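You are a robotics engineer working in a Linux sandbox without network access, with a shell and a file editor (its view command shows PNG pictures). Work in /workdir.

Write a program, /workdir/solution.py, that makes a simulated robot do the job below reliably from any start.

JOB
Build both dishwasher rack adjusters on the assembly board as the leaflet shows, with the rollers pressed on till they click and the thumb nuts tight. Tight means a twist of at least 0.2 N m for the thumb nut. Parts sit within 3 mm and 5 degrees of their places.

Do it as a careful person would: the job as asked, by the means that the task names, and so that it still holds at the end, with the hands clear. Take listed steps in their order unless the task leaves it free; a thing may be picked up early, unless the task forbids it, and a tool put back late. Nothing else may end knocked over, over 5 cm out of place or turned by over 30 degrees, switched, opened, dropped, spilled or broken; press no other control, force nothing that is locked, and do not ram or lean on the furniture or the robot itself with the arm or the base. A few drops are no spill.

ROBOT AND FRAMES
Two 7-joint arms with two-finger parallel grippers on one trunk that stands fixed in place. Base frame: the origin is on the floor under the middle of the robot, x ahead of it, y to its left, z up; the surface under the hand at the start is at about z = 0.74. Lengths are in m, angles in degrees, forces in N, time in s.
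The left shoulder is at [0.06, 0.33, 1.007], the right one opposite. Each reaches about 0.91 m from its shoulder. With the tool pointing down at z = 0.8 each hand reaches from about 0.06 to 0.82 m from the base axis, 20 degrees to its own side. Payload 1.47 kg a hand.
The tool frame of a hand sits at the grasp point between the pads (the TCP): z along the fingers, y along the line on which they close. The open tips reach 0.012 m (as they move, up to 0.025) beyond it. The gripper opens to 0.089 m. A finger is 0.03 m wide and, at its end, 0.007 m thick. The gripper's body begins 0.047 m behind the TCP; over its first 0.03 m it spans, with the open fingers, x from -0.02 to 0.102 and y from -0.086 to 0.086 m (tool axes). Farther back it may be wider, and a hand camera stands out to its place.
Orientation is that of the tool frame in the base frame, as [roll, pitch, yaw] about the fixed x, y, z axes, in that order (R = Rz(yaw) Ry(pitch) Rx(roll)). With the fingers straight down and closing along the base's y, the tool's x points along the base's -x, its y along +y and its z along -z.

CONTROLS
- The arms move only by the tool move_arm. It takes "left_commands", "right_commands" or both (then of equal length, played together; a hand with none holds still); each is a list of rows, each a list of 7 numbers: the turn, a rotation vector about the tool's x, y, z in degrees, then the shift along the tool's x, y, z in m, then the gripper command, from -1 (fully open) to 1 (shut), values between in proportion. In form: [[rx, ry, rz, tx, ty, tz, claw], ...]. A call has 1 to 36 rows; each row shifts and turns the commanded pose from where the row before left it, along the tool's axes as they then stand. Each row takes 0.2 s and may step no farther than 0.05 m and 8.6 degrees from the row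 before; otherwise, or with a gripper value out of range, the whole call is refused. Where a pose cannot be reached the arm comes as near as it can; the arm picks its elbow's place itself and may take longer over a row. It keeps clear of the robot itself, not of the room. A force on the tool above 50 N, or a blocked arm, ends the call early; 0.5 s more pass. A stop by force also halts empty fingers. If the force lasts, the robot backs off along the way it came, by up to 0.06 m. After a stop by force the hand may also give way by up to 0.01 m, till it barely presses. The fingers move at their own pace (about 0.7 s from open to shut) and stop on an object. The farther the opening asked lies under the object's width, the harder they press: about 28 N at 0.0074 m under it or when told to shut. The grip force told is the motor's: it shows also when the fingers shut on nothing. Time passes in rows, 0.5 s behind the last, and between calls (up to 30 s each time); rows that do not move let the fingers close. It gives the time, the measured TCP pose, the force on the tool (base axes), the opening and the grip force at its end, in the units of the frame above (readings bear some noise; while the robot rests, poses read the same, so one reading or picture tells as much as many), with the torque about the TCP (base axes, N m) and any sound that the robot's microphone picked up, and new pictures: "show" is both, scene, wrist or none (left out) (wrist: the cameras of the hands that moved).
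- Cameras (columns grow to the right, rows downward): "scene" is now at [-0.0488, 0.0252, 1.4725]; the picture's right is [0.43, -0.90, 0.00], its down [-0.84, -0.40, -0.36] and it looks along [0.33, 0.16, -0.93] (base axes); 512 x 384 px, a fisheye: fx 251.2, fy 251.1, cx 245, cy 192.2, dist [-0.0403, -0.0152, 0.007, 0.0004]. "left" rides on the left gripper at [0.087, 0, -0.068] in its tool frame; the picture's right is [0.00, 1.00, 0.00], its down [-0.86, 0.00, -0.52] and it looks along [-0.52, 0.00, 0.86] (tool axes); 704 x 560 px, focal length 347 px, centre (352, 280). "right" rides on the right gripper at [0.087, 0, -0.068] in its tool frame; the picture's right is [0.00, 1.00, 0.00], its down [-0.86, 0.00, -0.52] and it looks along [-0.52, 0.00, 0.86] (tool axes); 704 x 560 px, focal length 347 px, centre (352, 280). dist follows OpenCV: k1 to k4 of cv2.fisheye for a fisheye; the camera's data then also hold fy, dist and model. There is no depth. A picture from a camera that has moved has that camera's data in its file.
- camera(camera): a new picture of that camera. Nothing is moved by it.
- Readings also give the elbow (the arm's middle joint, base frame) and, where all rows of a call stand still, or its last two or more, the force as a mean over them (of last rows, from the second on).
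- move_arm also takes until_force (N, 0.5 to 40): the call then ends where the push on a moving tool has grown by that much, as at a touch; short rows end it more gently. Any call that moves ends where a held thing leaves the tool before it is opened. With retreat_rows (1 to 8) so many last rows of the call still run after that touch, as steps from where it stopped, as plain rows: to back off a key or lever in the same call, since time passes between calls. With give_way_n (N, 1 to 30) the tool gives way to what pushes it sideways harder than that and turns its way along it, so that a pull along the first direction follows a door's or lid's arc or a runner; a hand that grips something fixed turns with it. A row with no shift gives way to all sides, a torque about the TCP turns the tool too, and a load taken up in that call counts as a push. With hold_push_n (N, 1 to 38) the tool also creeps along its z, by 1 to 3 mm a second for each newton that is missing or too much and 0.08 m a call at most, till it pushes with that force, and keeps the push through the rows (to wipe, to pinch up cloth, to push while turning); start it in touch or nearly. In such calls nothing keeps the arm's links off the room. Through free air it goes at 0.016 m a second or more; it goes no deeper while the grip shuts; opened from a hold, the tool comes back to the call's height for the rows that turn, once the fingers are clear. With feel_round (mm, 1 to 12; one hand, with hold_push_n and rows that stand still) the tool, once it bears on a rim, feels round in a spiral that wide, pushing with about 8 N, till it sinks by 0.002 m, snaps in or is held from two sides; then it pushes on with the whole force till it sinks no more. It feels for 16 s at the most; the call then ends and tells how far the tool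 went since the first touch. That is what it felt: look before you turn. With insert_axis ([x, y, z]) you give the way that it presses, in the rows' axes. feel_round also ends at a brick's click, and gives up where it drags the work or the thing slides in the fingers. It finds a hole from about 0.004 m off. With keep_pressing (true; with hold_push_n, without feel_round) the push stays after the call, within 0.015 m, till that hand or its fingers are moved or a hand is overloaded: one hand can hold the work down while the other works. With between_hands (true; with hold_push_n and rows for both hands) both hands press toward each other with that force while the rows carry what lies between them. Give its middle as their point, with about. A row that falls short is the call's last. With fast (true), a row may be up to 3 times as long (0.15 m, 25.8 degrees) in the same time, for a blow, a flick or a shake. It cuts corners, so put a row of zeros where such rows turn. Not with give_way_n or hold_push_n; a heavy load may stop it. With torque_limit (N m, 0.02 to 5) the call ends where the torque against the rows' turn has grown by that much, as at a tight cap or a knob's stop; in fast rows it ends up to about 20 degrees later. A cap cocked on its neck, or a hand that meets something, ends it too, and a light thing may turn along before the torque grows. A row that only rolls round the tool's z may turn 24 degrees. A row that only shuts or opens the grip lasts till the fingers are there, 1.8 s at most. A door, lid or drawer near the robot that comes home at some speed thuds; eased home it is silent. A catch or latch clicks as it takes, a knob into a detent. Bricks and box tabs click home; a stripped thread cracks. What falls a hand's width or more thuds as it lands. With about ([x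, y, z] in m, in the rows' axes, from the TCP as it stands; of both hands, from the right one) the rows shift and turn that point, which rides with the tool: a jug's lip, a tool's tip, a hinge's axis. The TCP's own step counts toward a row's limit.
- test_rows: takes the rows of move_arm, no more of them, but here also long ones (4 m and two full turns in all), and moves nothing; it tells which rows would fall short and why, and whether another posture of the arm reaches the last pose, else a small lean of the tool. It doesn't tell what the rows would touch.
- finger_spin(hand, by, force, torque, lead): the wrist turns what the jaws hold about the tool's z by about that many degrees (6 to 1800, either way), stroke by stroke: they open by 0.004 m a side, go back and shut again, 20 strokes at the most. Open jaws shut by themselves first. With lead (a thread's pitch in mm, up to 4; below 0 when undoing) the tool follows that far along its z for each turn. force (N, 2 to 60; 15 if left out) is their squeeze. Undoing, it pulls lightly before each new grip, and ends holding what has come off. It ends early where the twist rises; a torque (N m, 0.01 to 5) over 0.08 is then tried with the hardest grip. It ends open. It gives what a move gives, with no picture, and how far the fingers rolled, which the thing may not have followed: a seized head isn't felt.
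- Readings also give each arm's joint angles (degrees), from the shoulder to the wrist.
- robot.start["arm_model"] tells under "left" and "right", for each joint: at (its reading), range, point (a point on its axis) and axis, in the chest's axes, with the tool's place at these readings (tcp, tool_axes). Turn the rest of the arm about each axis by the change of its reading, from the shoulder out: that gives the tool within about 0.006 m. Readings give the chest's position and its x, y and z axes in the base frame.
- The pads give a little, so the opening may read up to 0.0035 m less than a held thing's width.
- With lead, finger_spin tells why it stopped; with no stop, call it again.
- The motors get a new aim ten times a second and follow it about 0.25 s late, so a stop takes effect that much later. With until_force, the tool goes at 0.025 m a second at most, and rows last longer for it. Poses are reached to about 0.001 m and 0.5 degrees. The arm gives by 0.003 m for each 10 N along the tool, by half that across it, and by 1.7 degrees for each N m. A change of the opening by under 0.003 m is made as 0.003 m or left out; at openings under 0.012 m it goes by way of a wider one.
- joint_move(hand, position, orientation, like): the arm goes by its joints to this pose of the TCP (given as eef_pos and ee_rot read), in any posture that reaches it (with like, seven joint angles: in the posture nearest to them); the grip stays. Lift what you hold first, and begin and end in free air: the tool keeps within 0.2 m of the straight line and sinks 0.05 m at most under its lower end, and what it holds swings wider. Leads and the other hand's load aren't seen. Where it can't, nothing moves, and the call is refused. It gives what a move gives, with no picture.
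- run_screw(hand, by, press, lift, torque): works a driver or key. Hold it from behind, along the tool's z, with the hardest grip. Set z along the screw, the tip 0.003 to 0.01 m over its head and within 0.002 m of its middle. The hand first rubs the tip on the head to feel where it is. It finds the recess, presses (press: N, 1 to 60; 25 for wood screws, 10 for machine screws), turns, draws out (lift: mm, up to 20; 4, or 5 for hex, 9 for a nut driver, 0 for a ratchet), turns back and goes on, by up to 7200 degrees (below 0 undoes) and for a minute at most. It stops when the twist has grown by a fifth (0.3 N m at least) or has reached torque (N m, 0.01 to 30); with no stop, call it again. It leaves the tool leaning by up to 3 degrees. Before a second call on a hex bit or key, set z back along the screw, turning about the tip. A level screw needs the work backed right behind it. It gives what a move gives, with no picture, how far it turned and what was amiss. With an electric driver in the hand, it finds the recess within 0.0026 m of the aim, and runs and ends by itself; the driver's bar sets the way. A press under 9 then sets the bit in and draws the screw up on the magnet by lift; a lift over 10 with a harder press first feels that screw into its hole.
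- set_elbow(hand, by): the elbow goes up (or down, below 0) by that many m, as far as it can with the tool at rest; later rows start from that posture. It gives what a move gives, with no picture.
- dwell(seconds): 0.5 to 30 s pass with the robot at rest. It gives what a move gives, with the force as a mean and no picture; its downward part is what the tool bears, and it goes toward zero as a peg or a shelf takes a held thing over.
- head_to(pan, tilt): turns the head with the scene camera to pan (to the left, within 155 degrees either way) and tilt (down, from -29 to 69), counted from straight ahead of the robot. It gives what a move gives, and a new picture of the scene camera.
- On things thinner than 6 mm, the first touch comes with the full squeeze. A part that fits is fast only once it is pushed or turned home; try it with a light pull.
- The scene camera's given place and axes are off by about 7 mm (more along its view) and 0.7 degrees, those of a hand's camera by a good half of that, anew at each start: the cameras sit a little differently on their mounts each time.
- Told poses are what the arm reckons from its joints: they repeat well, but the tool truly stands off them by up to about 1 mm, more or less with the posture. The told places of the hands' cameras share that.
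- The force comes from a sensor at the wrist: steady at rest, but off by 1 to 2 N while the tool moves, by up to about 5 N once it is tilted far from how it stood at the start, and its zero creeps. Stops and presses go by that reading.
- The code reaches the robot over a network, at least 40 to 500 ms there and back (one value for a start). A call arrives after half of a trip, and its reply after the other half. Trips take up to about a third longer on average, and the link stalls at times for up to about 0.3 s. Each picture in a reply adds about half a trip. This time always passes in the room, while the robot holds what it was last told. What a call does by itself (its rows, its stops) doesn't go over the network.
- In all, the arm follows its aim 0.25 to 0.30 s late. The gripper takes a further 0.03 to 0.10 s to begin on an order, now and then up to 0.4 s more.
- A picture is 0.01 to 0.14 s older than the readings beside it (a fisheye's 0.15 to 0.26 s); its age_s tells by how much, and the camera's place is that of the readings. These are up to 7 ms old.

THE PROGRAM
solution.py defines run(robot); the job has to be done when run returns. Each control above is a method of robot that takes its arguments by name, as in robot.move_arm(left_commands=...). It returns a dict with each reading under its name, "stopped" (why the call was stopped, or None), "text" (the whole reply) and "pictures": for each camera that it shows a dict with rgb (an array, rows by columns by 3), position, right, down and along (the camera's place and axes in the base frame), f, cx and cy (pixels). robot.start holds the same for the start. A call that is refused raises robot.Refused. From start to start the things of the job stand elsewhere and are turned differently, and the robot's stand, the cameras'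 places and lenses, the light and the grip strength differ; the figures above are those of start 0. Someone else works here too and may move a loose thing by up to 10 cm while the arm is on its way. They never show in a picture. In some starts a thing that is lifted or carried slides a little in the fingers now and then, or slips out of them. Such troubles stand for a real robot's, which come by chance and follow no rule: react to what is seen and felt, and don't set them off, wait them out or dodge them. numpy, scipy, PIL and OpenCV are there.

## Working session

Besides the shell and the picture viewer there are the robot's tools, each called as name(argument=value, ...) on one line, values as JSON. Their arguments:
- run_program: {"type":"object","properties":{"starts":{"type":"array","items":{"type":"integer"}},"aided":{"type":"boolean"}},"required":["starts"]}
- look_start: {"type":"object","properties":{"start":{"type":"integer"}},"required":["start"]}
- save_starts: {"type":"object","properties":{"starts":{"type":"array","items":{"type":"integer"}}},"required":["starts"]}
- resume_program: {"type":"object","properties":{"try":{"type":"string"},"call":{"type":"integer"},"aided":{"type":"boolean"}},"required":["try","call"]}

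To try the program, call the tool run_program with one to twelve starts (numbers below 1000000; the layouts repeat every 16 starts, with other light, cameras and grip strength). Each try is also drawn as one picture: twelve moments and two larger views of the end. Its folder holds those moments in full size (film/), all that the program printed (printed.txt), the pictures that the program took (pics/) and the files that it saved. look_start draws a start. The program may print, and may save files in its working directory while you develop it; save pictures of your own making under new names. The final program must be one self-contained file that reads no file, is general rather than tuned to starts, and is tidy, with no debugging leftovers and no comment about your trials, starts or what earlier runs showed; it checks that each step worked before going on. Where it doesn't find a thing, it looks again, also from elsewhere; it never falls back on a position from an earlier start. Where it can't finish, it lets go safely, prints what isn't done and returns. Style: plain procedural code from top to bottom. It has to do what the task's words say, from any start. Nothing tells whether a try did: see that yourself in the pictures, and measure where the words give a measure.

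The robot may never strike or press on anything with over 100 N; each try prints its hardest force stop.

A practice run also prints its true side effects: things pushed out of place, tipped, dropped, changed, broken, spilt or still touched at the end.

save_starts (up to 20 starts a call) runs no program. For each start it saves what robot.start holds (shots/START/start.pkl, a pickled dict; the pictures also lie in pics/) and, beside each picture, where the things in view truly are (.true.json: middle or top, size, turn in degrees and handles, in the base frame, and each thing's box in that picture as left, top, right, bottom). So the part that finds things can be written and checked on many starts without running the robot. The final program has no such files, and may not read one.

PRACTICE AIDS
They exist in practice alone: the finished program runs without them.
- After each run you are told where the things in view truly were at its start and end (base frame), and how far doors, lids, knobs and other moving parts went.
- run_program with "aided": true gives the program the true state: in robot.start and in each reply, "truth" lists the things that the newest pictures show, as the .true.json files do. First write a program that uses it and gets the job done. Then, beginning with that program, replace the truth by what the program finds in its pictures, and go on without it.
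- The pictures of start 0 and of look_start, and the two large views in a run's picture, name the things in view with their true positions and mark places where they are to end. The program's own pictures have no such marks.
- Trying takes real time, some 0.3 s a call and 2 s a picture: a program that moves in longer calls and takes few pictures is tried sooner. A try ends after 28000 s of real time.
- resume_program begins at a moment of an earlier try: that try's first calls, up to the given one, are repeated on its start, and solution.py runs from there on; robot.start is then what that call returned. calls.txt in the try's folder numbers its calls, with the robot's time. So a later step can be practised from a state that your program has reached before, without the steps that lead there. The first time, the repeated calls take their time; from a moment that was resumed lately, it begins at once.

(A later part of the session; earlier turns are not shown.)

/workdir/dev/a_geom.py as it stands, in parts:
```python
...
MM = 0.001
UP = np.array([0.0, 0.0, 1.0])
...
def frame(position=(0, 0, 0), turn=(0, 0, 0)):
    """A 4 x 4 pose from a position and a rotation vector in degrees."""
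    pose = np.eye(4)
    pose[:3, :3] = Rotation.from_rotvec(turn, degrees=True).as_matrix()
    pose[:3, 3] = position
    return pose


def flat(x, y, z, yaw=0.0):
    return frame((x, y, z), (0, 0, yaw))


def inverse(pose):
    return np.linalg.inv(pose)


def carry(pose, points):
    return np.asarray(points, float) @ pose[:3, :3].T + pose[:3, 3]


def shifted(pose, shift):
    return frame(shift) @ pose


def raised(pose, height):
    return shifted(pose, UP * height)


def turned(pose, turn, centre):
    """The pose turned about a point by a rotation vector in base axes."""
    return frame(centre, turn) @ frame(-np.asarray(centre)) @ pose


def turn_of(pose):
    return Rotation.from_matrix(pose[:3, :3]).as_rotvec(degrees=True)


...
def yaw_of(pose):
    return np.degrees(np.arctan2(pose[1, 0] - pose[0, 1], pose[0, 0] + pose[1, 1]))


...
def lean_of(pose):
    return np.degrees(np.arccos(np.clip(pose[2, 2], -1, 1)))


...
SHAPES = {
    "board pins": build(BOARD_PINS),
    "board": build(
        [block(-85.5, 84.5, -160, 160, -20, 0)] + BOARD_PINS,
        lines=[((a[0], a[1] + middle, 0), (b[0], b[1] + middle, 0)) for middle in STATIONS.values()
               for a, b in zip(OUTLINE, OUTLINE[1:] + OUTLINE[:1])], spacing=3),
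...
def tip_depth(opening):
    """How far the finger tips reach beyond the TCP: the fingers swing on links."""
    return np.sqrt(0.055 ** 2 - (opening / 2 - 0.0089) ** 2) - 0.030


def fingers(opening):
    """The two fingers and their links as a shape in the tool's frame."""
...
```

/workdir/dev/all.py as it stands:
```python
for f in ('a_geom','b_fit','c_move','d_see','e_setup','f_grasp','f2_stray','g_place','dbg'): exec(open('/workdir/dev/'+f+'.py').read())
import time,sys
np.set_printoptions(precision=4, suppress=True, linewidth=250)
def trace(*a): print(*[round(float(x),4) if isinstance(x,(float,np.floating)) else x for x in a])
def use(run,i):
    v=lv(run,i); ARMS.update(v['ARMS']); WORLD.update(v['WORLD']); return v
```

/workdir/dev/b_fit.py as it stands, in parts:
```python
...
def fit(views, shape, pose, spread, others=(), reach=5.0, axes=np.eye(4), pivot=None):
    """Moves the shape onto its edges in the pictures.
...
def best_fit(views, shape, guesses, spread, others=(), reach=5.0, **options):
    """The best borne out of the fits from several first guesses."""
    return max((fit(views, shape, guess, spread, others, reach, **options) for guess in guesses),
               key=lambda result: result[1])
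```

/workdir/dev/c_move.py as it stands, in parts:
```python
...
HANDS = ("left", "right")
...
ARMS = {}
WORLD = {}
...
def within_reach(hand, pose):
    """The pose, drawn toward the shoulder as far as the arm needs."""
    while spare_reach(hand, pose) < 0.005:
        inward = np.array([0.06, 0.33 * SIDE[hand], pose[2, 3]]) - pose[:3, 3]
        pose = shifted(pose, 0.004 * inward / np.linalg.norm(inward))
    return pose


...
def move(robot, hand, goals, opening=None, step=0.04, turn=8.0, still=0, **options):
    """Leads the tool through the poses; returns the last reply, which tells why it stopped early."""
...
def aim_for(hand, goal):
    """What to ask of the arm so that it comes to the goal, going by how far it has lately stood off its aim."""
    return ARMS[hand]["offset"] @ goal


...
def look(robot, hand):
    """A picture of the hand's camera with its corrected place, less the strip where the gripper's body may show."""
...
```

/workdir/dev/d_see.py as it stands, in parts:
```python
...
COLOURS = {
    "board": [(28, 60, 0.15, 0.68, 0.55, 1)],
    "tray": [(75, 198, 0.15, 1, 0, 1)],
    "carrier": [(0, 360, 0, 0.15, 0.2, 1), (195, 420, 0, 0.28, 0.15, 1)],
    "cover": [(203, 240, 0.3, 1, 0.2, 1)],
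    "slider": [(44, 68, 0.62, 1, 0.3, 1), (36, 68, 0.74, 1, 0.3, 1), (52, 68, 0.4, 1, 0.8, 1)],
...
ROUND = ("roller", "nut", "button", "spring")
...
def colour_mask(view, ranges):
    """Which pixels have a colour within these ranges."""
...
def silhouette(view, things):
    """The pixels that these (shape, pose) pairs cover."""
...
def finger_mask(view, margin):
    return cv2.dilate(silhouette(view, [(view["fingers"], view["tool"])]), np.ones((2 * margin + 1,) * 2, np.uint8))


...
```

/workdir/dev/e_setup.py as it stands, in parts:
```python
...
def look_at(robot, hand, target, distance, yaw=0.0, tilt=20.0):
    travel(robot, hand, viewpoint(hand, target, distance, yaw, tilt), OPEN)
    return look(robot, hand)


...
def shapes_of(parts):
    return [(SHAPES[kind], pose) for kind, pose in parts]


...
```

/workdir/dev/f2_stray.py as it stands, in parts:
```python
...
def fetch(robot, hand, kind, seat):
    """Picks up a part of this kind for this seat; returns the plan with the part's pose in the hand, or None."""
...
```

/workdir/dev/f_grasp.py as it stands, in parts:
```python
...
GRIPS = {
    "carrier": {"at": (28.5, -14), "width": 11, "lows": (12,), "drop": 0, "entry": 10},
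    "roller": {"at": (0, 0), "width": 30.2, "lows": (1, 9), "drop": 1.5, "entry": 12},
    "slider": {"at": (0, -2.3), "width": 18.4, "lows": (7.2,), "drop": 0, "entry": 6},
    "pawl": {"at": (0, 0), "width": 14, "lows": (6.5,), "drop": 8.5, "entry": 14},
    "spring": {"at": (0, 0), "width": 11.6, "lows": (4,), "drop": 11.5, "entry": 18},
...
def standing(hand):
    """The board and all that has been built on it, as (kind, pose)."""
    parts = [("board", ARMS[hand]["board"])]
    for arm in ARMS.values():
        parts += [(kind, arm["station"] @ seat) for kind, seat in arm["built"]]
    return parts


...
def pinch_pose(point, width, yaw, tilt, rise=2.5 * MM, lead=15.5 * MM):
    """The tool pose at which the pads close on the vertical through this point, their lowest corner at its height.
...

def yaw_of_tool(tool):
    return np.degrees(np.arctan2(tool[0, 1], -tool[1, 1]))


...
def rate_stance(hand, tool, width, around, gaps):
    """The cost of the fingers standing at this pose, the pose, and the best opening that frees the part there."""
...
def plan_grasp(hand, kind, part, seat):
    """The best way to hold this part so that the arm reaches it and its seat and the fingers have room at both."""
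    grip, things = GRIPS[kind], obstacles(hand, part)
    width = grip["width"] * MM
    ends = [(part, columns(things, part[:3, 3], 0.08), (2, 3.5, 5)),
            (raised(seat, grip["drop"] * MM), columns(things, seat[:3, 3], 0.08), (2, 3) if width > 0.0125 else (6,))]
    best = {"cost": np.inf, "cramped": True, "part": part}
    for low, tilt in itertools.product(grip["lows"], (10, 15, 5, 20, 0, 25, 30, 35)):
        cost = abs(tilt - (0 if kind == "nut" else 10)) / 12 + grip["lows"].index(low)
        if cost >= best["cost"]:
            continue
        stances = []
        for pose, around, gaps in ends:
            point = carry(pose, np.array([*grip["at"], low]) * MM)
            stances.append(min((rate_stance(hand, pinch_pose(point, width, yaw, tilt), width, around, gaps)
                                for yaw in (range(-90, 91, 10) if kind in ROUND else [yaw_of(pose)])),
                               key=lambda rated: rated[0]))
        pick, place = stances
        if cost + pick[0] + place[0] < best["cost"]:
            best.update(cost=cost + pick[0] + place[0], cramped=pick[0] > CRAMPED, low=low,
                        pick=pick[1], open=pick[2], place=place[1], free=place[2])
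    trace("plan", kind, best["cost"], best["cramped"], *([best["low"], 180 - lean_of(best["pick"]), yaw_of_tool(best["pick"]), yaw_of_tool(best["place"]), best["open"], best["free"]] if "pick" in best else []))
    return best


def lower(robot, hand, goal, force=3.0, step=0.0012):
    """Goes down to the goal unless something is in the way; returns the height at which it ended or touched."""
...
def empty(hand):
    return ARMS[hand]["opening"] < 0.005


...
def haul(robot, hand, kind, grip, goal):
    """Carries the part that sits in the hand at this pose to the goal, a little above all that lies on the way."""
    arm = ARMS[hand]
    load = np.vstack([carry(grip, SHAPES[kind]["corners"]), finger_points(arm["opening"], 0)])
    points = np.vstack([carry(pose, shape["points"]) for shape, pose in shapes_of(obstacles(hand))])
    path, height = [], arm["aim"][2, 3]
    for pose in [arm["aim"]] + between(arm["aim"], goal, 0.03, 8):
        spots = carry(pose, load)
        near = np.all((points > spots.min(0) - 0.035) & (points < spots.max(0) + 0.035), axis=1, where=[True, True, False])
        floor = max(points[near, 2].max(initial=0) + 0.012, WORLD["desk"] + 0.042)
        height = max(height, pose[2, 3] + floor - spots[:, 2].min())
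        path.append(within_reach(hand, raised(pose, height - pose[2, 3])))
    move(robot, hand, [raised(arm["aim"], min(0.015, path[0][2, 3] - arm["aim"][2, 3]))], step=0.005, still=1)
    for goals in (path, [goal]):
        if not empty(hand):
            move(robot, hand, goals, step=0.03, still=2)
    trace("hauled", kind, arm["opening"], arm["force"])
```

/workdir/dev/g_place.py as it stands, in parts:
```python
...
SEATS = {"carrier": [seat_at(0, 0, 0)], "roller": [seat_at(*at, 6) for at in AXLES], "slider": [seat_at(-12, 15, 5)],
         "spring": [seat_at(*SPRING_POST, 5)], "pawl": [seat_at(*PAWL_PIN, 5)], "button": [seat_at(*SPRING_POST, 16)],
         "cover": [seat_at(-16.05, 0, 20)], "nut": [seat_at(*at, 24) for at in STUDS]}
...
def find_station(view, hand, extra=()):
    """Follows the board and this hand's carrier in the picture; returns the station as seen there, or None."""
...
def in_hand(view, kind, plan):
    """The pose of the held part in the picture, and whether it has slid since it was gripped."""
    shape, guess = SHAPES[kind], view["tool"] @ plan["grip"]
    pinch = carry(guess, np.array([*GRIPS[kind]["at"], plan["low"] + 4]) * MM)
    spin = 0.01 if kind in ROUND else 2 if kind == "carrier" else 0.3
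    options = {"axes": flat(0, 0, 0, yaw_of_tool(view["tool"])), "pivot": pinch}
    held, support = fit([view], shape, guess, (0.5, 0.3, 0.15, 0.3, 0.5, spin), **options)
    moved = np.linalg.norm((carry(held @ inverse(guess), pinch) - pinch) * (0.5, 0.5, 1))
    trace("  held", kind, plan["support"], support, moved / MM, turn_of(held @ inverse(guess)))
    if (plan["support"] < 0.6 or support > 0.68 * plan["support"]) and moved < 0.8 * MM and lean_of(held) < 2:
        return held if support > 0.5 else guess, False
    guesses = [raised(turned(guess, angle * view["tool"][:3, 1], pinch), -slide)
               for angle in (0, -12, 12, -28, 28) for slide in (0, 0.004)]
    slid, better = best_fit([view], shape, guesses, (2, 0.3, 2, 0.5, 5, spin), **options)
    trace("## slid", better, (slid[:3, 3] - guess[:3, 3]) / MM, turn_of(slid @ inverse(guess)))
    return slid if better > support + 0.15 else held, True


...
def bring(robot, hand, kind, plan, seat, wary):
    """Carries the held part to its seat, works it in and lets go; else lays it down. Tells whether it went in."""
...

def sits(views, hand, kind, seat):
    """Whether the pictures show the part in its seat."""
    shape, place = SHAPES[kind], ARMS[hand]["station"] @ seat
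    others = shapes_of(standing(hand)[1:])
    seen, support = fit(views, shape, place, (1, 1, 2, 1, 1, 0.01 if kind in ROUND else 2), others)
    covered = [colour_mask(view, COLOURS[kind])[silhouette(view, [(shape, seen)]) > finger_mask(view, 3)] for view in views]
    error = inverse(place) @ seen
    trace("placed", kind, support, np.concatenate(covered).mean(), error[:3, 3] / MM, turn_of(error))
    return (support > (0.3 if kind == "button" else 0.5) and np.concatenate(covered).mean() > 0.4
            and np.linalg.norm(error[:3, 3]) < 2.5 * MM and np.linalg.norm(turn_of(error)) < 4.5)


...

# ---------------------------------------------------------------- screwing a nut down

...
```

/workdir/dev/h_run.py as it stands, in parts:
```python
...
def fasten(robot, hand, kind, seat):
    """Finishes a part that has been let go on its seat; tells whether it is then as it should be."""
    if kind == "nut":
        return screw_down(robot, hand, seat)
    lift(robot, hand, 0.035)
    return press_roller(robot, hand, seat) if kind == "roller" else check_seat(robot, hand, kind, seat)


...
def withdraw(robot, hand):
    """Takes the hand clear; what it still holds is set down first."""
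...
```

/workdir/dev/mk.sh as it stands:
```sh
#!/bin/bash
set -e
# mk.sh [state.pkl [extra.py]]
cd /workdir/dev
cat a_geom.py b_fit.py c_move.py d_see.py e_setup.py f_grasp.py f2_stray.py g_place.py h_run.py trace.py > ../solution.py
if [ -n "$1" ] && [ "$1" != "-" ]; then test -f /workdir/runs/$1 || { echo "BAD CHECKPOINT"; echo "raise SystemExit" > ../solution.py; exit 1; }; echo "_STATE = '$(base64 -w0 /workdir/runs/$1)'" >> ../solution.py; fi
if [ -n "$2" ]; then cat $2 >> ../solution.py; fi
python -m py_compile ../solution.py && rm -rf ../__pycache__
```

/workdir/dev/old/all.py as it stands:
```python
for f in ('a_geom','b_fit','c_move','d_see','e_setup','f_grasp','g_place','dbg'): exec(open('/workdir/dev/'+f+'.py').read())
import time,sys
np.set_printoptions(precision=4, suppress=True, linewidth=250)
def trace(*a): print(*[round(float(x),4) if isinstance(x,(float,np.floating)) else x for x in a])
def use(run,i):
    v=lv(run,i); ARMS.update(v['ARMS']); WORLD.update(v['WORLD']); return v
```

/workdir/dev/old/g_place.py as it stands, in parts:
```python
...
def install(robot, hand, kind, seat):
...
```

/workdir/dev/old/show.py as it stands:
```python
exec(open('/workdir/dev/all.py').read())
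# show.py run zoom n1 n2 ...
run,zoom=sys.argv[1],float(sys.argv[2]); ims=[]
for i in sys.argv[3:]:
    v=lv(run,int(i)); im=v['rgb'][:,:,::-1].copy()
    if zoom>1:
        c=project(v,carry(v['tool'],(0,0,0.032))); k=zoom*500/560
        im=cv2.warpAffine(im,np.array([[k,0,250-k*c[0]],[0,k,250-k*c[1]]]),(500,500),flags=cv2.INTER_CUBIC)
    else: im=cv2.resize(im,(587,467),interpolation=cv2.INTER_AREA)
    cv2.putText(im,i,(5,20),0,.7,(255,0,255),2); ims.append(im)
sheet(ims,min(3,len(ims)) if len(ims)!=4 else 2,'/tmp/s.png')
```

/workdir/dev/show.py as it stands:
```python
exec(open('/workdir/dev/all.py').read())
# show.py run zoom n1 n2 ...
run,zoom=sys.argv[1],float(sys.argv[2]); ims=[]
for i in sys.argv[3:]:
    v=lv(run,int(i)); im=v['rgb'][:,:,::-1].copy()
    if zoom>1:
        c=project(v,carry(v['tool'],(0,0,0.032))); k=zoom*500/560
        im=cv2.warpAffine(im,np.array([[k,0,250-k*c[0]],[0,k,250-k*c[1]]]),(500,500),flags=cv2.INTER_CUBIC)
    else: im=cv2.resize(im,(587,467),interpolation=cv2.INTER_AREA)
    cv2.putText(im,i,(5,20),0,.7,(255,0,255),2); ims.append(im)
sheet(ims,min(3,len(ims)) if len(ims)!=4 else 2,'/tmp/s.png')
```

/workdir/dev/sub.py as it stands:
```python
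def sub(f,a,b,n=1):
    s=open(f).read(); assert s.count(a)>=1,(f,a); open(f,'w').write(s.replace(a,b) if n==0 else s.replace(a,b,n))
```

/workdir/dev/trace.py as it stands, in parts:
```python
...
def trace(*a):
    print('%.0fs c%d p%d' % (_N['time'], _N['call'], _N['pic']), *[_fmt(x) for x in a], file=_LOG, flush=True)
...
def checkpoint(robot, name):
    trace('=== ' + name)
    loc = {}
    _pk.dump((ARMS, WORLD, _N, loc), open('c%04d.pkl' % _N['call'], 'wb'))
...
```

```bash
cd /workdir/dev; python - <<'E'
from sub import sub
s=open('g_place.py').read()
a=s.index('def sits('); b=s.index('# ---------------------------------------------------------------- screwing')
new='''def seat_error(views, hand, kind, seat):
    """How the part lies in its seat's frame, or None if the pictures don't show it there."""
    shape, place = SHAPES[kind], ARMS[hand]["station"] @ seat
    guesses = [raised(place, height * MM) for height in ((0, 3, 6) if kind == "pawl" else (0,))]
    spread = (1, 1, 2, 2, 2, 0.01 if kind in ROUND else 4)
    seen, support = best_fit(views, shape, guesses, spread, shapes_of(standing(hand)[1:]))
    covered = [colour_mask(view, COLOURS[kind])[silhouette(view, [(shape, seen)]) > finger_mask(view, 3)]
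               for view in views]
    trace("placed", kind, support, np.concatenate(covered).mean(), (inverse(place) @ seen)[:3, 3] / MM, turn_of(inverse(place) @ seen))
    if support > (0.3 if kind == "button" else 0.5) and np.concatenate(covered).mean() > 0.4:
        return inverse(place) @ seen
    return None


def within(error, shift, turn):
    return error is not None and np.linalg.norm(error[:3, 3]) < shift and np.linalg.norm(turn_of(error)) < turn


def glance(robot, hand, kind, seat):
    """The part's error in its seat as seen between the opened fingers."""
    move(robot, hand, [], opening=0.06, still=3)
    view = look(robot, hand)
    find_station(view, hand, [(SHAPES[kind], ARMS[hand]["station"] @ seat)])
    return seat_error([view], hand, kind, seat)


def touching(hand, point):
    """The pose at which the shut finger tips, turned as they now are, bear on this point."""
    turn = frame((0, 0, 0), turn_of(ARMS[hand]["pose"]))
    return shifted(turn, point - carry(turn, (-0.0155 if lean_of(turn) < 177.5 else 0, 0, tip_depth(0))))


def straighten_pawl(robot, hand, seat, error):
    """The pawl may swing as it slides down its pin; the finger tips draw the end of its arm back into line."""
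    arm, end = ARMS[hand], np.array([-22, 0, 14]) * MM
    above, place = arm["aim"], arm["station"] @ seat
    touch = touching(hand, carry(place @ error, end))
    move(robot, hand, [aim_for(hand, raised(touch, 0.008))], opening=0.0, still=4)
    lower(robot, hand, raised(touch, -0.004))
    pressing = raised(arm["aim"], -MM)
    drawn = shifted(pressing, (carry(place, end) - carry(place @ error, end)) * (1, 1, 0))
    move(robot, hand, [pressing, pressing, drawn], step=0.5 * MM, still=2)
    trace("## drawn", (drawn - pressing)[:3, 3] / MM, (arm["pose"] - touch)[:3, 3] / MM, arm["force"])
    move(robot, hand, [raised(drawn, 0.005), above], step=0.005)


def check_seat(robot, hand, kind, seat):
    """Looks whether the part sits in its seat, from further sides if the first picture doesn't show that."""
    error = glance(robot, hand, kind, seat)
    for _ in range(5):
        if kind == "pawl" and error is not None and not within(error, 1.5 * MM, 2.5):
            straighten_pawl(robot, hand, seat, error)
            error = glance(robot, hand, kind, seat)
    if not within(error, 2.5 * MM, 4.5):
        point = (ARMS[hand]["station"] @ seat)[:3, 3]
        views = [look_at(robot, hand, point, 0.16, yaw, tilt) for yaw, tilt in ((0, 40), (70, 5), (-70, 5))]
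        error = seat_error(views, hand, kind, seat)
    return within(error, 2.5 * MM, 4.5)


def press_roller(robot, hand, seat):
    """Presses on the roller with the shut finger tips; tells whether it snapped onto its axle."""
    arm = ARMS[hand]
    touch = touching(hand, carry(arm["station"] @ seat, UP * SHAPES["roller"]["height"]))
    move(robot, hand, [aim_for(hand, raised(touch, 0.008))], opening=0.0, still=4)
    for force in (22, 34):
        if "snap" not in WORLD["heard"]:
            lower(robot, hand, raised(touch, -0.03), force, 0.0015)
    trace("pressed", WORLD["heard"], (arm["pose"][:3, 3] - touch[:3, 3]) / MM, arm["force"])
    move(robot, hand, [raised(touch, 0.03)], step=0.01)
    return "snap" in WORLD["heard"]


'''
open('g_place.py','w').write(s[:a]+new+s[b:])
E
cat > xpawl.py <<'E'
def truth(robot, tag):
    t = robot.camera(camera=_H[0]).get('truth')
    out = []
    for x in (t if isinstance(t, list) else [t]):
        out.append(str(x)[:400]) if any(n in str(x)[:80] for n in ('pawl', 'carrier', 'slider')) else None
    trace('truth', tag, ' || '.join(out))
_H = ['left']
_glance = glance
def glance(robot, hand, kind, seat):
    e = _glance(robot, hand, kind, seat)
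    if kind == 'pawl': _H[0] = hand; truth(robot, 'glance')
    return e
def work(robot, to_do):
    rng = np.random.default_rng(int(robot.start['pictures']['left']['rgb'].astype(int).sum()))
    for hand in HANDS:
        withdraw(robot, "left" if hand == "right" else "right")
        for kind in ('carrier', 'slider'):
            checkpoint(robot, "begin %s %s" % (hand, kind))
            install(robot, hand, kind, SEATS[kind][0])
        checkpoint(robot, "begin %s pawl" % hand)
        seat = SEATS['pawl'][0]
        plan = fetch(robot, hand, 'pawl', seat)
        if plan is None: continue
        _set = set_opening
        def so(robot, hand, opening):
            arm = ARMS[hand]
            move(robot, hand, [turned(arm['aim'], UP * 7, (arm['station'] @ seat)[:3, 3])], turn=2, still=2)
            return _set(robot, hand, opening)
        globals()['set_opening'] = so
        ok = bring(robot, hand, 'pawl', plan, seat, False)
        globals()['set_opening'] = _set
        trace('## result', ok and fasten(robot, hand, 'pawl', seat))
        for a in (4.5, -4.5, -4.5):
            e = glance(robot, hand, 'pawl', seat)
            if e is None: break
            trace('## push to', a)
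            straighten_pawl(robot, hand, seat @ flat(0, 0, 0, a), flat(0, 0, 0, -a) @ e)
            trace('## result', check_seat(robot, hand, 'pawl', seat))
E
./mk.sh - xpawl.py; cat ../shots/*/pics/*left.true.json 2>/dev/null | head -30 | tr -d '\n' | cut -c1-600; ls ../shots | head -3
```

```text
{"time_s": 0.0, "things": [{"name": "assembly board", "centre": [0.692, 0.014, 0.755], "size": [0.32, 0.17, 0.03], "yaw": -90.0, "tilt": 0, "foot_top_z": [0.74, 0.77], "box": [89, 314, 346, 412]}, {"name": "adjuster carrier", "centre": [0.736, 0.324, 0.762], "size": [0.14, 0.138, 0.036], "yaw": -90.0, "tilt": 0, "foot_top_z": [0.744, 0.78], "box": [396, 349, 490, 419]}, {"name": "toothed slider", "centre": [0.696, 0.4, 0.751], "size": [0.018, 0.076, 0.014], "yaw": -90.0, "tilt": 0, "foot_top_z": [0.744, 0.758], "box": [494, 345, 515, 388]}, {"name": "ratchet pawl", "centre": [0.72, 0.243, 0.75
0
1
10
```

run_program(starts=[61,69,63], aided=true)

```text
start 61: the program ran to its end; ended at 515 s after 288 calls; force stops 0; side effects: none; picture: runs/027_start61/film.png
truly, at the start (base frame, m): assembly board middle [0.692, 0.014, 0.755], turned -90.0 degrees; adjuster carrier middle [0.736, 0.324, 0.762], turned -90.0 degrees; toothed slider middle [0.696, 0.4, 0.751], turned -90.0 degrees; ratchet pawl middle [0.72, 0.243, 0.751], turned -90.0 degrees; button spring middle [0.666, 0.24, 0.749], turned -90.0 degrees; adjuster button middle [0.618, 0.24, 0.752], turned -90.0 degrees; adjuster cover middle [0.582, 0.336, 0.752], turned -90.0 degrees; adjuster carrier middle [0.736, -0.296, 0.762], turned -90.0 degrees; toothed slider middle [0.696, -0.22, 0.751], turned -90.0 degrees; ratchet pawl middle [0.72, -0.376, 0.751], turned -90.0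 degrees; button spring middle [0.803, -0.397, 0.749], turned -43.0 degrees; adjuster button middle [0.618, -0.38, 0.752], turned -90.0 degrees; adjuster cover middle [0.582, -0.284, 0.752], turned -90.0 degrees; rail roller middle [0.616, 0.404, 0.752], turned -90.0 degrees; thumb nut middle [0.571, 0.234, 0.756], turned -90.0 degrees; rail roller middle [0.551, 0.404, 0.752], turned -90.0 degrees
truly, at the end (base frame, m): assembly board middle [0.692, 0.014, 0.755], turned -90.0 degrees; adjuster carrier middle [0.692, 0.093, 0.778], turned -90.0 degrees; toothed slider middle [0.68, 0.105, 0.772], turned -90.0 degrees; ratchet pawl middle [0.692, 0.088, 0.772], turned -91.0 degrees; button spring middle [0.666, 0.24, 0.749], turned -90.0 degrees; adjuster button middle [0.618, 0.24, 0.752], turned -90.0 degrees; adjuster cover middle [0.582, 0.336, 0.752], turned -90.0 degrees; adjuster carrier middle [0.692, -0.064, 0.778], turned -89.0 degrees; toothed slider middle [0.68, -0.051, 0.772], turned -89.0 degrees; adjuster button middle [0.618, -0.38, 0.752], turned -90.0 degrees; adjuster cover middle [0.582, -0.284, 0.752], turned -90.0 degrees; thumb nut middle [0.571, 0.234, 0.756], turned -90.0 degrees; rail roller middle [0.551, 0.404, 0.752], turned -90.0 degrees; thumb nut middle [0.534, 0.268, 0.756], turned -90.0 degrees; rail roller middle [0.616, -0.216, 0.752], turned -90.0 degrees; thumb nut middle [0.571, -0.386, 0.756], turned -90.0 degrees
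Both adjusters are built.

start 69: the program ran to its end; ended at 541 s after 302 calls; force stops 0; side effects: none; picture: runs/027_start69/film.png
truly, at the start (base frame, m): assembly board middle [0.727, -0.021, 0.755], turned -90.0 degrees; adjuster carrier middle [0.771, 0.288, 0.762], turned -90.0 degrees; toothed slider middle [0.731, 0.364, 0.751], turned -90.0 degrees; ratchet pawl middle [0.755, 0.208, 0.751], turned -90.0 degrees; button spring middle [0.701, 0.204, 0.749], turned -90.0 degrees; adjuster button middle [0.653, 0.204, 0.752], turned -90.0 degrees; adjuster cover middle [0.617, 0.3, 0.752], turned -90.0 degrees; adjuster carrier middle [0.771, -0.331, 0.762], turned -90.0 degrees; toothed slider middle [0.731, -0.255, 0.751], turned -90.0 degrees; ratchet pawl middle [0.755, -0.412, 0.751], turned -90.0 degrees; adjuster button middle [0.653, -0.415, 0.752], turned -90.0 degrees; adjuster cover middle [0.617, -0.319, 0.752], turned -90.0 degrees; rail roller middle [0.651, 0.368, 0.752], turned -90.0 degrees; thumb nut middle [0.606, 0.198, 0.756], turned -90.0 degrees; rail roller middle [0.586, 0.368, 0.752], turned -90.0 degrees; thumb nut middle [0.569, 0.232, 0.756], turned -90.0 degrees
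truly, at the end (base frame, m): assembly board middle [0.727, -0.021, 0.755], turned -90.0 degrees; adjuster carrier middle [0.727, 0.057, 0.778], turned -90.0 degrees; toothed slider middle [0.715, 0.07, 0.772], turned -90.0 degrees; ratchet pawl middle [0.727, 0.052, 0.772], turned -92.0 degrees; button spring middle [0.701, 0.204, 0.749], turned -90.0 degrees; adjuster button middle [0.653, 0.204, 0.752], turned -90.0 degrees; adjuster cover middle [0.617, 0.3, 0.752], turned -90.0 degrees; adjuster carrier middle [0.727, -0.1, 0.778], turned -90.0 degrees; toothed slider middle [0.716, -0.086, 0.772], turned -90.0 degrees; button spring middle [0.701, -0.415, 0.749], turned -90.0 degrees; adjuster button middle [0.653, -0.415, 0.752], turned -90.0 degrees; adjuster cover middle [0.617, -0.319, 0.752], turned -90.0 degrees; rail roller middle [0.651, 0.368, 0.752], turned -90.0 degrees; thumb nut middle [0.606, 0.198, 0.756], turned -90.0 degrees; rail roller middle [0.586, 0.368, 0.752], turned -90.0 degrees; thumb nut middle [0.569, 0.232, 0.756], turned -90.0 degrees
Both adjusters are built.

start 63: the program ran to its end; ended at 790 s after 436 calls; force stops 0; side effects: none; picture: runs/027_start63/film.png
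truly, at the start (base frame, m): assembly board middle [0.692, 0.085, 0.755], turned -90.0 degrees; adjuster carrier middle [0.736, 0.395, 0.762], turned -90.0 degrees; toothed slider middle [0.696, 0.47, 0.751], turned -90.0 degrees; ratchet pawl middle [0.72, 0.314, 0.751], turned -90.0 degrees; button spring middle [0.666, 0.311, 0.749], turned -90.0 degrees; adjuster button middle [0.618, 0.311, 0.752], turned -90.0 degrees; adjuster cover middle [0.582, 0.407, 0.752], turned -90.0 degrees; adjuster carrier middle [0.742, -0.231, 0.762], turned -90.0 degrees; toothed slider middle [0.702, -0.156, 0.751], turned -90.0 degrees; ratchet pawl middle [0.726, -0.312, 0.751], turned -90.0 degrees; button spring middle [0.672, -0.315, 0.749], turned -90.0 degrees; adjuster button middle [0.624, -0.315, 0.752], turned -90.0 degrees; adjuster cover middle [0.588, -0.219, 0.752], turned -90.0 degrees; rail roller middle [0.616, 0.475, 0.752], turned -90.0 degrees; thumb nut middle [0.571, 0.305, 0.756], turned -90.0 degrees; rail roller middle [0.551, 0.475, 0.752], turned -90.0 degrees
truly, at the end (base frame, m): assembly board middle [0.692, 0.085, 0.755], turned -90.0 degrees; adjuster carrier middle [0.691, 0.163, 0.778], turned -90.0 degrees; toothed slider middle [0.679, 0.176, 0.772], turned -90.0 degrees; ratchet pawl middle [0.691, 0.158, 0.772], turned -89.0 degrees; button spring middle [0.666, 0.311, 0.749], turned -90.0 degrees; adjuster button middle [0.618, 0.311, 0.752], turned -90.0 degrees; adjuster cover middle [0.582, 0.407, 0.752], turned -90.0 degrees; adjuster carrier middle [0.692, 0.008, 0.778], turned -90.0 degrees; toothed slider middle [0.679, 0.021, 0.772], turned -90.0 degrees; button spring middle [0.672, -0.315, 0.749], turned -90.0 degrees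; adjuster button middle [0.624, -0.315, 0.752], turned -90.0 degrees; adjuster cover middle [0.588, -0.219, 0.752], turned -90.0 degrees; thumb nut middle [0.571, 0.305, 0.756], turned -90.0 degrees; rail roller middle [0.551, 0.475, 0.752], turned -90.0 degrees; thumb nut middle [0.534, 0.339, 0.756], turned -90.0 degrees; rail roller middle [0.622, -0.151, 0.752], turned -90.0 degrees
Both adjusters are built.
```

```bash
cd /workdir/runs; cat > ../dev/pw.py <<'E'
import glob,sys,re
for d in sorted(glob.glob(sys.argv[1]+'_*')):
    print(d); out=''
    for l in open(d+'/trace.txt'):
        s=l.split(' ',3)[-1].strip()
        n=[float(x) for x in re.findall(r'-?\d+\.?\d*(?:e-?\d+)?',s)]
        if s.startswith('=== begin') and 'pawl' in s: out+='\n '+s[10:]
        if s.startswith('placed pawl'): out+=' [%.2f z%.1f a%.1f'%(n[0],n[4],n[7])
        if s.startswith('truth'):
            th=[eval(x[:x.index(", 'box")]+'}') for x in s.split(' ',2)[2].split(' || ') if 'box' in x]
            p=[t for t in th if 'pawl' in t['name'] and t['centre'][2]>0.765]
            if p:
                c=min((t for t in th if 'carrier' in t['name']),key=lambda t:abs(t['centre'][1]-p[0]['centre'][1]))
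                out+=' T'+','.join('%d/%d'%(q['yaw']-c['yaw'],q['centre'][2]*1000-772) for q in p)
            out+=']'
        if s.startswith('## drawn'): out+=' d%.1f(F%.1f,%.1f)'%(n[1],n[7],n[8])
        if s.startswith('## push'): out+=' PUSH'
        if s.startswith('## result'): out+=' '+s[10:]+'\n   '
        if s.startswith('## not') or s.startswith('## stop'): out+=' '+s
    print(out)
E
python ../dev/pw.py 027
```

```text
027_start61
 ## not in carrier 0.0058 False
 left pawl [0.91 z0.1 a1.2] True
    [0.91 z0.0 a1.2] PUSH d-1.4(F1.4,2.7) [0.83 z0.2 a2.2] True
    [0.81 z0.3 a2.0] PUSH d2.6(F-0.9,2.8) [0.86 z0.1 a0.6] True
    [0.88 z0.1 a0.7] PUSH d1.5(F-1.4,2.8) [0.83 z0.0 a-0.6] True
   
 right pawl [0.91 z0.2 a1.1] True
    [0.89 z0.2 a1.1] PUSH d-1.6(F-0.1,1.9) [0.89 z0.1 a1.1] True
    [0.88 z0.2 a1.1] PUSH d2.4(F-1.8,2.8) [0.92 z0.4 a1.2] True
    [0.93 z0.2 a1.5] PUSH d1.6(F-2.1,2.9) [0.86 z0.2 a0.7] True
   
027_start63

 left pawl [0.96 z0.2 a1.8] True
    [0.95 z0.1 a1.7] PUSH d-1.0(F-0.1,2.1) [0.89 z0.8 a2.2] True
    [0.91 z0.8 a2.3] PUSH d2.2(F-1.4,2.4) [0.89 z0.6 a1.9] True
    [0.90 z0.5 a1.9] PUSH d1.8(F-1.2,1.9) [0.93 z0.4 a0.9] True
   
 right pawl [0.70 z5.7 a8.6] d2.4(F-0.1,0.3) [0.68 z4.5 a6.0] d1.1(F0.1,2.0) [0.75 z5.8 a8.1] d1.9(F-0.7,2.2) [0.71 z5.8 a5.3] d0.8(F0.1,1.8) [0.77 z5.7 a8.0] d1.8(F-0.9,1.7) [0.73 z4.2 a5.8] [0.88 z5.0 a8.5 False
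    [0.99 z5.5 a7.3] PUSH d0.1(F0.2,1.4) [0.98 z5.4 a7.1] d1.6(F-0.7,2.4) [0.97 z5.5 a7.2] d1.8(F-0.9,2.0) [0.95 z6.2 a7.1] d2.0(F-0.6,2.1) [0.98 z6.3 a7.0] d2.0(F-0.6,2.1) [1.00 z6.4 a7.2] d2.1(F-0.7,2.2) [0.96 z5.5 a7.3] [0.91 z4.8 a8.6 False
    [0.98 z5.3 a7.0] PUSH d3.5(F-0.8,1.9) [0.98 z5.4 a7.1] d1.7(F-0.4,2.1) [1.00 z5.4 a7.2] d1.6(F-0.3,1.9) [0.96 z5.2 a6.8] d1.6(F-0.6,2.2) [0.98 z6.4 a7.1] d2.0(F-0.5,2.3) [0.99 z6.5 a7.0] d2.0(F-0.1,1.9) [0.93 z5.3 a6.9] [0.84 z4.7 a8.2 False
    [0.99 z6.4 a6.9] PUSH d3.8(F-0.9,2.2) [0.99 z5.7 a7.3] d1.8(F-0.4,2.1) [0.93 z5.6 a7.2] d1.9(F-0.2,1.8) [0.98 z5.6 a7.0] d1.8(F-0.4,1.9) [0.94 z5.6 a7.1] d1.9(F-0.1,1.9) [0.92 z6.3 a6.9] d2.1(F-0.0,1.9) [1.00 z5.3 a7.0] [0.93 z5.2 a8.1 False
   
027_start69

 left pawl [0.91 z0.3 a1.0] True
    [0.90 z0.4 a1.3] PUSH d-1.4(F0.8,3.0) [0.89 z0.8 a1.1] True
    [0.89 z0.8 a1.2] PUSH d2.5(F-1.6,2.8) [0.87 z0.5 a0.1] True
    [0.88 z1.3 a0.1] PUSH d1.1(F-1.7,2.8) [0.90 z-0.1 a-1.2] True
   
 right pawl [0.79 z4.0 a7.9] d2.0(F-1.2,2.6) [0.81 z4.8 a8.0] d1.7(F-2.2,3.1) [0.74 z5.3 a7.1] d1.4(F-2.7,2.9) [0.84 z-0.0 a-3.7] d-1.8(F0.6,3.2) [0.94 z-0.2 a-3.9] d-1.2(F0.5,3.1) [0.92 z-0.5 a-3.4] True
    [0.92 z-0.5 a-3.5] PUSH d-2.8(F1.0,3.0) [0.90 z-0.0 a-2.3] True
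    [0.90 z0.2 a-2.5] PUSH d1.0(F-1.1,3.1) [0.89 z-0.3 a-2.2] True
    [0.90 z-0.3 a-2.1] PUSH d0.3(F-0.1,2.8) [0.86 z-0.2 a-2.6] d-1.4(F0.5,3.1) [0.88 z0.3 a-2.5] d-0.7(F1.1,3.0) [0.87 z0.2 a-2.0] True
   
```

```bash
cd /workdir/dev; grep -m1 truth ../runs/027_start61/trace.txt | cut -c1-300; grep -B12 -A12 "## not in carrier" ../runs/027_start61/trace.txt | grep -v candidate | cut -c1-170
```

```text
296s c154 p37 truth glance {'name': 'adjuster carrier', 'centre': [0.692, 0.092, 0.778], 'size': [0.14, 0.138, 0.036], 'yaw': -90.0, 'tilt': 0, 'foot_top_z': [0.76, 0.796]} || {'name': 'toothed slider', 'centre': [0.68, 0.105, 0.772], 'size': [0.018, 0.076, 0.014], 'yaw': -90.0, 'tilt': 0, 'foot_top
108s c53 p18 survey right 1 [('carrier', 0.737, -0.2962, 0), ('cover', 0.5833, -0.284, 0), ('slider', 0.697, -0.2181, 0), ('pawl', 0.7287, -0.3824, 0), ('roller', 0.6171,
112s c54 p18 === begin left carrier
112s c54 p18 plan carrier 7.424e-08 False 12 10 -0.0139 -0.02344 0.021 0.023
115s c56 p19 seen carrier [0.10 -0.25 0.00] 0.00815
118s c58 p19   steer [0.12 0.26 -0.06] [-0.20 -0.10 -0.14]
122s c59 p19 lower False [-0.12 0.14 -0.14] [0.20 0.10 -0.10] []
123s c60 p19 shut 0.0108 27.6 [0.20 -0.07 0.07] [-27.2, 61.5, 46.3, 72.6, -49.4, 54.7, 24.8]
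123s c61 p20 gripped 0.7736 [0.30 -0.69 0.06] [0.02 0.00 -0.05]
130s c64 p20 hauled carrier 0.0058 [-5.05 1.12 6.08]
130s c65 p21   held carrier 0.7736 0.1798 0.1308 [0.08 -0.32 0.57]
130s c65 p21 ## slid 0.2904 [6.10 -0.06 -4.43] [0.36 -12.89 -0.33]
130s c65 p21   board 0.7178 [0.23 0.08 0.30] 0.05413
130s c65 p21 ## not in carrier 0.0058 False
130s c65 p21 release carrier 1.146 9.78 9.78 -1.192e-15 [70.00 0.00 4.43]
140s c68 p21 hauled carrier 0.0058 [0.11 0.21 -0.41]
144s c70 p21 lower True [2.03 -0.01 20.77] [0.1000 0.1000 0.9000] []
148s c73 p21 ## restock carrier
152s c76 p22 examining [0.7428 0.3252 0.7625]
```

```bash
cd /workdir/dev; awk '/## not in carrier/{f=1} /=== begin left slider/{f=0} f' ../runs/027_start61/trace.txt | grep -v "candidate\|steer" | cut -c1-170; grep -A22 "^## c6[234] " ../runs/027_start61/replies.txt | grep "^## \|left_eef\|left_ft\|left_grip_w\|stopped\|heard\|left_moment"; python show.py 027_start61 1 20 21 22
```

```text
130s c65 p21 ## not in carrier 0.0058 False
130s c65 p21 release carrier 1.146 9.78 9.78 -1.192e-15 [70.00 0.00 4.43]
140s c68 p21 hauled carrier 0.0058 [0.11 0.21 -0.41]
144s c70 p21 lower True [2.03 -0.01 20.77] [0.1000 0.1000 0.9000] []
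148s c73 p21 ## restock carrier
152s c76 p22 examining [0.7428 0.3252 0.7625]
168s c84 p25 examined carrier 3 1.718 [0.7393 0.3249 0.7475] [0.7238 0.3252 0.7437] 0.2212 0.2486
168s c84 p25 plan carrier 6.275e-06 False 12 10 0.2486 0.0307 0.021 0.023
168s c84 p25 plan carrier 6.275e-06 False 12 10 0.2486 0.0307 0.021 0.023
190s c87 p26 seen carrier [-0.05 -0.22 0.00] -0.002291
197s c90 p26 lower False [0.58 -0.21 0.16] [0.50 -0.30 0.20] []
199s c91 p26 shut 0.0108 27.6 [0.56 -0.30 0.18] [-27.0, 58.2, 43.3, 76.6, -46.5, 52.2, 25.4]
199s c92 p27 gripped 0.7401 [0.14 -0.76 0.04] [0.02 0.01 -0.14]
205s c95 p27 hauled carrier 0.0108 [0.63 0.02 -0.46]
205s c96 p28   held carrier 0.7401 0.8306 0.07469 [0.09 0.14 -0.07]
205s c96 p28   board 0.6849 [-0.00 -0.22 0.18] -0.005762
212s c99 p28 lower False [0.10 -0.15 1.25] [-0.20 -0.10 1.90] []
212s c99 p28 down carrier [0.10 -0.15 0.25] [-0.20 -0.10 1.90]
216s c103 p29   board 0.8229 [-0.27 0.14 0.25] 0.003687
216s c103 p29 placed carrier 0.7927 0.9511 [0.29 0.31 0.11] [0.47 0.17 -0.18]
## c62 move_arm {'left_commands': 5} 
left_eef_pos: [0.7597, 0.3089, 0.7982]
left_ft_force: [0.0, -0.1, -0.6]
left_moment: [0.01, -0.01, 0.0]
left_grip_width: 0.0058
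## c63 move_arm {'left_commands': 11} 
left_eef_pos: [0.7156, 0.078, 0.8216]
left_ft_force: [0.0, -0.2, -0.5]
left_moment: [0.01, 0.0, 0.01]
left_grip_width: 0.0058
## c64 move_arm {'left_commands': 3} 
left_eef_pos: [0.7153, 0.0769, 0.8211]
left_ft_force: [-5.3, 1.1, 6.5]
left_moment: [-0.03, 0.09, -0.02]
left_grip_width: 0.0058
```

View /tmp/s.png

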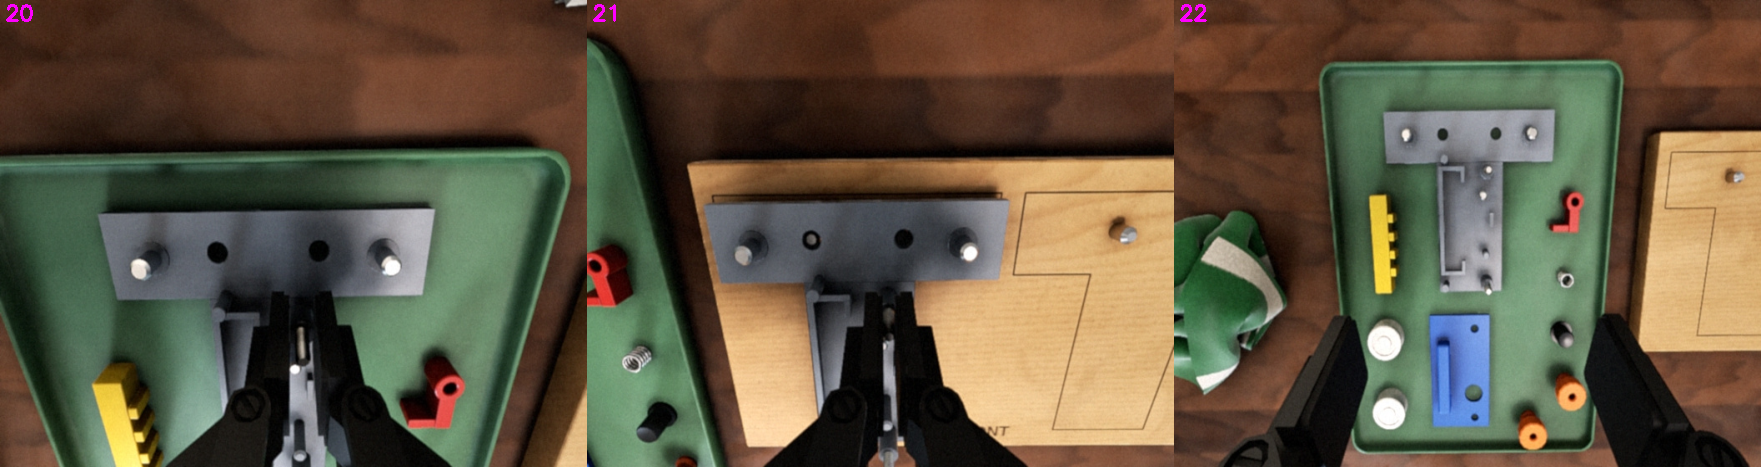

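```bash
cd /workdir/dev; python - <<'E'
from sub import sub
sub('f_grasp.py','''    move(robot, hand, [raised(arm["aim"], min(0.015, path[0][2, 3] - arm["aim"][2, 3]))], step=0.005, still=1)
    for goals in (path, [goal]):
        if not empty(hand):
            move(robot, hand, goals, step=0.03, still=2)
''','''    width = arm["opening"]
    move(robot, hand, [raised(arm["aim"], min(0.015, path[0][2, 3] - arm["aim"][2, 3]))], step=0.005, still=1)
    for goals in (path, [goal]):
        sag = 0.015 if arm["opening"] < width - 2 * MM else 0.0
        if not empty(hand):
            move(robot, hand, [within_reach(hand, raised(pose, sag)) for pose in goals], step=0.03, still=2)
''')
sub('f_grasp.py','"lows": (6.5,), "drop": 8.5,','"lows": (9.3,), "drop": 5.2,')
sub('f_grasp.py','''def yaw_of_tool(tool):''','''def holds_on(kind, part, low, tilt):
    """The tool poses that grip the part; beside the slider there is just room for a corner of the pads on the pawl."""
    point, width = carry(part, np.array([*GRIPS[kind]["at"], low]) * MM), GRIPS[kind]["width"] * MM
    if kind == "pawl":
        rise = 6 * MM * np.tan(np.radians(tilt))
        return [pinch_pose(point - rise * UP, width, yaw_of(part) - 6, tilt, rise, 6 * MM)]
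    return [pinch_pose(point, width, yaw, tilt) for yaw in (range(-90, 91, 10) if kind in ROUND else [yaw_of(part)])]


def yaw_of_tool(tool):''')
sub('f_grasp.py','''        stances = []
        for pose, around, gaps in ends:
            point = carry(pose, np.array([*grip["at"], low]) * MM)
            stances.append(min((rate_stance(hand, pinch_pose(point, width, yaw, tilt), width, around, gaps)
                                for yaw in (range(-90, 91, 10) if kind in ROUND else [yaw_of(pose)])),
                               key=lambda rated: rated[0]))
        pick, place = stances
''','''        pick, place = (min((rate_stance(hand, tool, width, around, gaps) for tool in holds_on(kind, pose, low, tilt)),
                           key=lambda rated: rated[0]) for pose, around, gaps in ends)
''')
sub('g_place.py','for angle in (0, -12, 12, -28, 28) for slide in (0, 0.004)]','for angle in (0, -12, 12, -28, 28) for slide in (0, 0.004, 0.009)]')
sub('g_place.py','''def straighten_pawl(robot, hand, seat, error):''','''def straighten_pawl(robot, hand, seat, error, overrun):''')
sub('g_place.py','''    drawn = shifted(pressing, (carry(place, end) - carry(place @ error, end)) * (1, 1, 0))
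''','''    way = np.radians(yaw_of(error)) * 22 * MM + np.copysign(overrun, yaw_of(error))
    drawn = shifted(pressing, way * place[:3, 1])
''')
sub('g_place.py','''    for _ in range(5):
        if kind == "pawl" and error is not None and not within(error, 1.5 * MM, 2.5):
            straighten_pawl(robot, hand, seat, error)
''','''    for overrun in np.arange(1.2, 4.0, 0.6) * MM:
        if kind == "pawl" and error is not None and not within(error, 2 * MM, 3):
            straighten_pawl(robot, hand, seat, error, overrun)
''')
s=open('xpawl.py').read()
s=s.replace("out.append(str(x)[:400])","out.append(str(x)[:str(x).index(\", 'foot\")]+\", 'box\")")
s=s.replace("""        globals()['set_opening'] = so
""","""        if hand == 'right' and rng.random() < 0.5: globals()['set_opening'] = so; trace('## push')
""").replace("[turned(arm['aim'], UP * 7, (arm['station'] @ seat)[:3, 3])]","[raised(arm['aim'], 0.0035), raised(turned(arm['aim'], UP * 8, (arm['station'] @ seat)[:3, 3]), 0.0035)]")
s=s.replace("(4.5, -4.5, -4.5)","(rng.choice((4.5, -4.5)),)").replace("flat(0, 0, 0, -a) @ e)","flat(0, 0, 0, -a) @ e, 0.002)")
s=s.replace("if plan is None: continue","if plan is None: trace('## not picked'); continue")
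open('xpawl.py','w').write(s)
E
cat > /tmp/t.py <<'E'
exec(open('/workdir/dev/all.py').read())
v=use('027_start61',20); part=ARMS['left']['last']; grip=inverse(v['tool'])@fit([v],SHAPES['carrier'],part,(1,1,.1,.1,.1,1.5))[0]
v=use('027_start61',21); print(in_hand(v,'carrier',dict(grip=grip,low=12,support=.77))[1])
for run,i,hand in (('026_start61',87,'right'),('026_start69',47,'left'),('026_start65',94,'right'),('026_start71',47,'left')):
    use(run,i); arm=ARMS[hand]
    for k,p in arm['loose']:
        if k=='pawl': plan_grasp(hand,k,p,arm['station']@SEATS[k][0])
E
python /tmp/t.py
```

```text
  held carrier 0.77 0.1704 0.1287 [ 0.0776 -0.3388  0.6008]
## slid 0.4594 [  0.8911  -0.0485 -12.5611] [ 0.4886 -1.2422  0.4503]
True
plan pawl 0.5803 False 9.3 15.0 -6.2695 -4.6786 0.024 0.02
plan pawl 12.6681 False 9.3 10.0 -5.7002 -6.1494 0.024 0.02
plan pawl 12.141 False 9.3 10.0 -6.2277 -5.2623 0.024 0.02
plan pawl 3.1088 False 9.3 5.0 -5.7285 -6.8587 0.024 0.02
```

```bash
cd /workdir/dev; python - <<'E'
from sub import sub
sub('f_grasp.py','"lows": (9.3,), "drop": 5.2,','"lows": (9.5,), "drop": 5.5,')
E
python /tmp/t.py | tail -4; ./mk.sh - xpawl.py
```

```text
plan pawl 0.4472 False 9.5 10.0 -6.2695 -4.6786 0.024 0.02
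plan pawl 2.848 False 9.5 10.0 -5.7002 -6.1494 0.024 0.02
plan pawl 2.3183 False 9.5 10.0 -6.2277 -5.2623 0.024 0.02
plan pawl 2.3204 False 9.5 10.0 -5.7285 -6.8587 0.024 0.02
```

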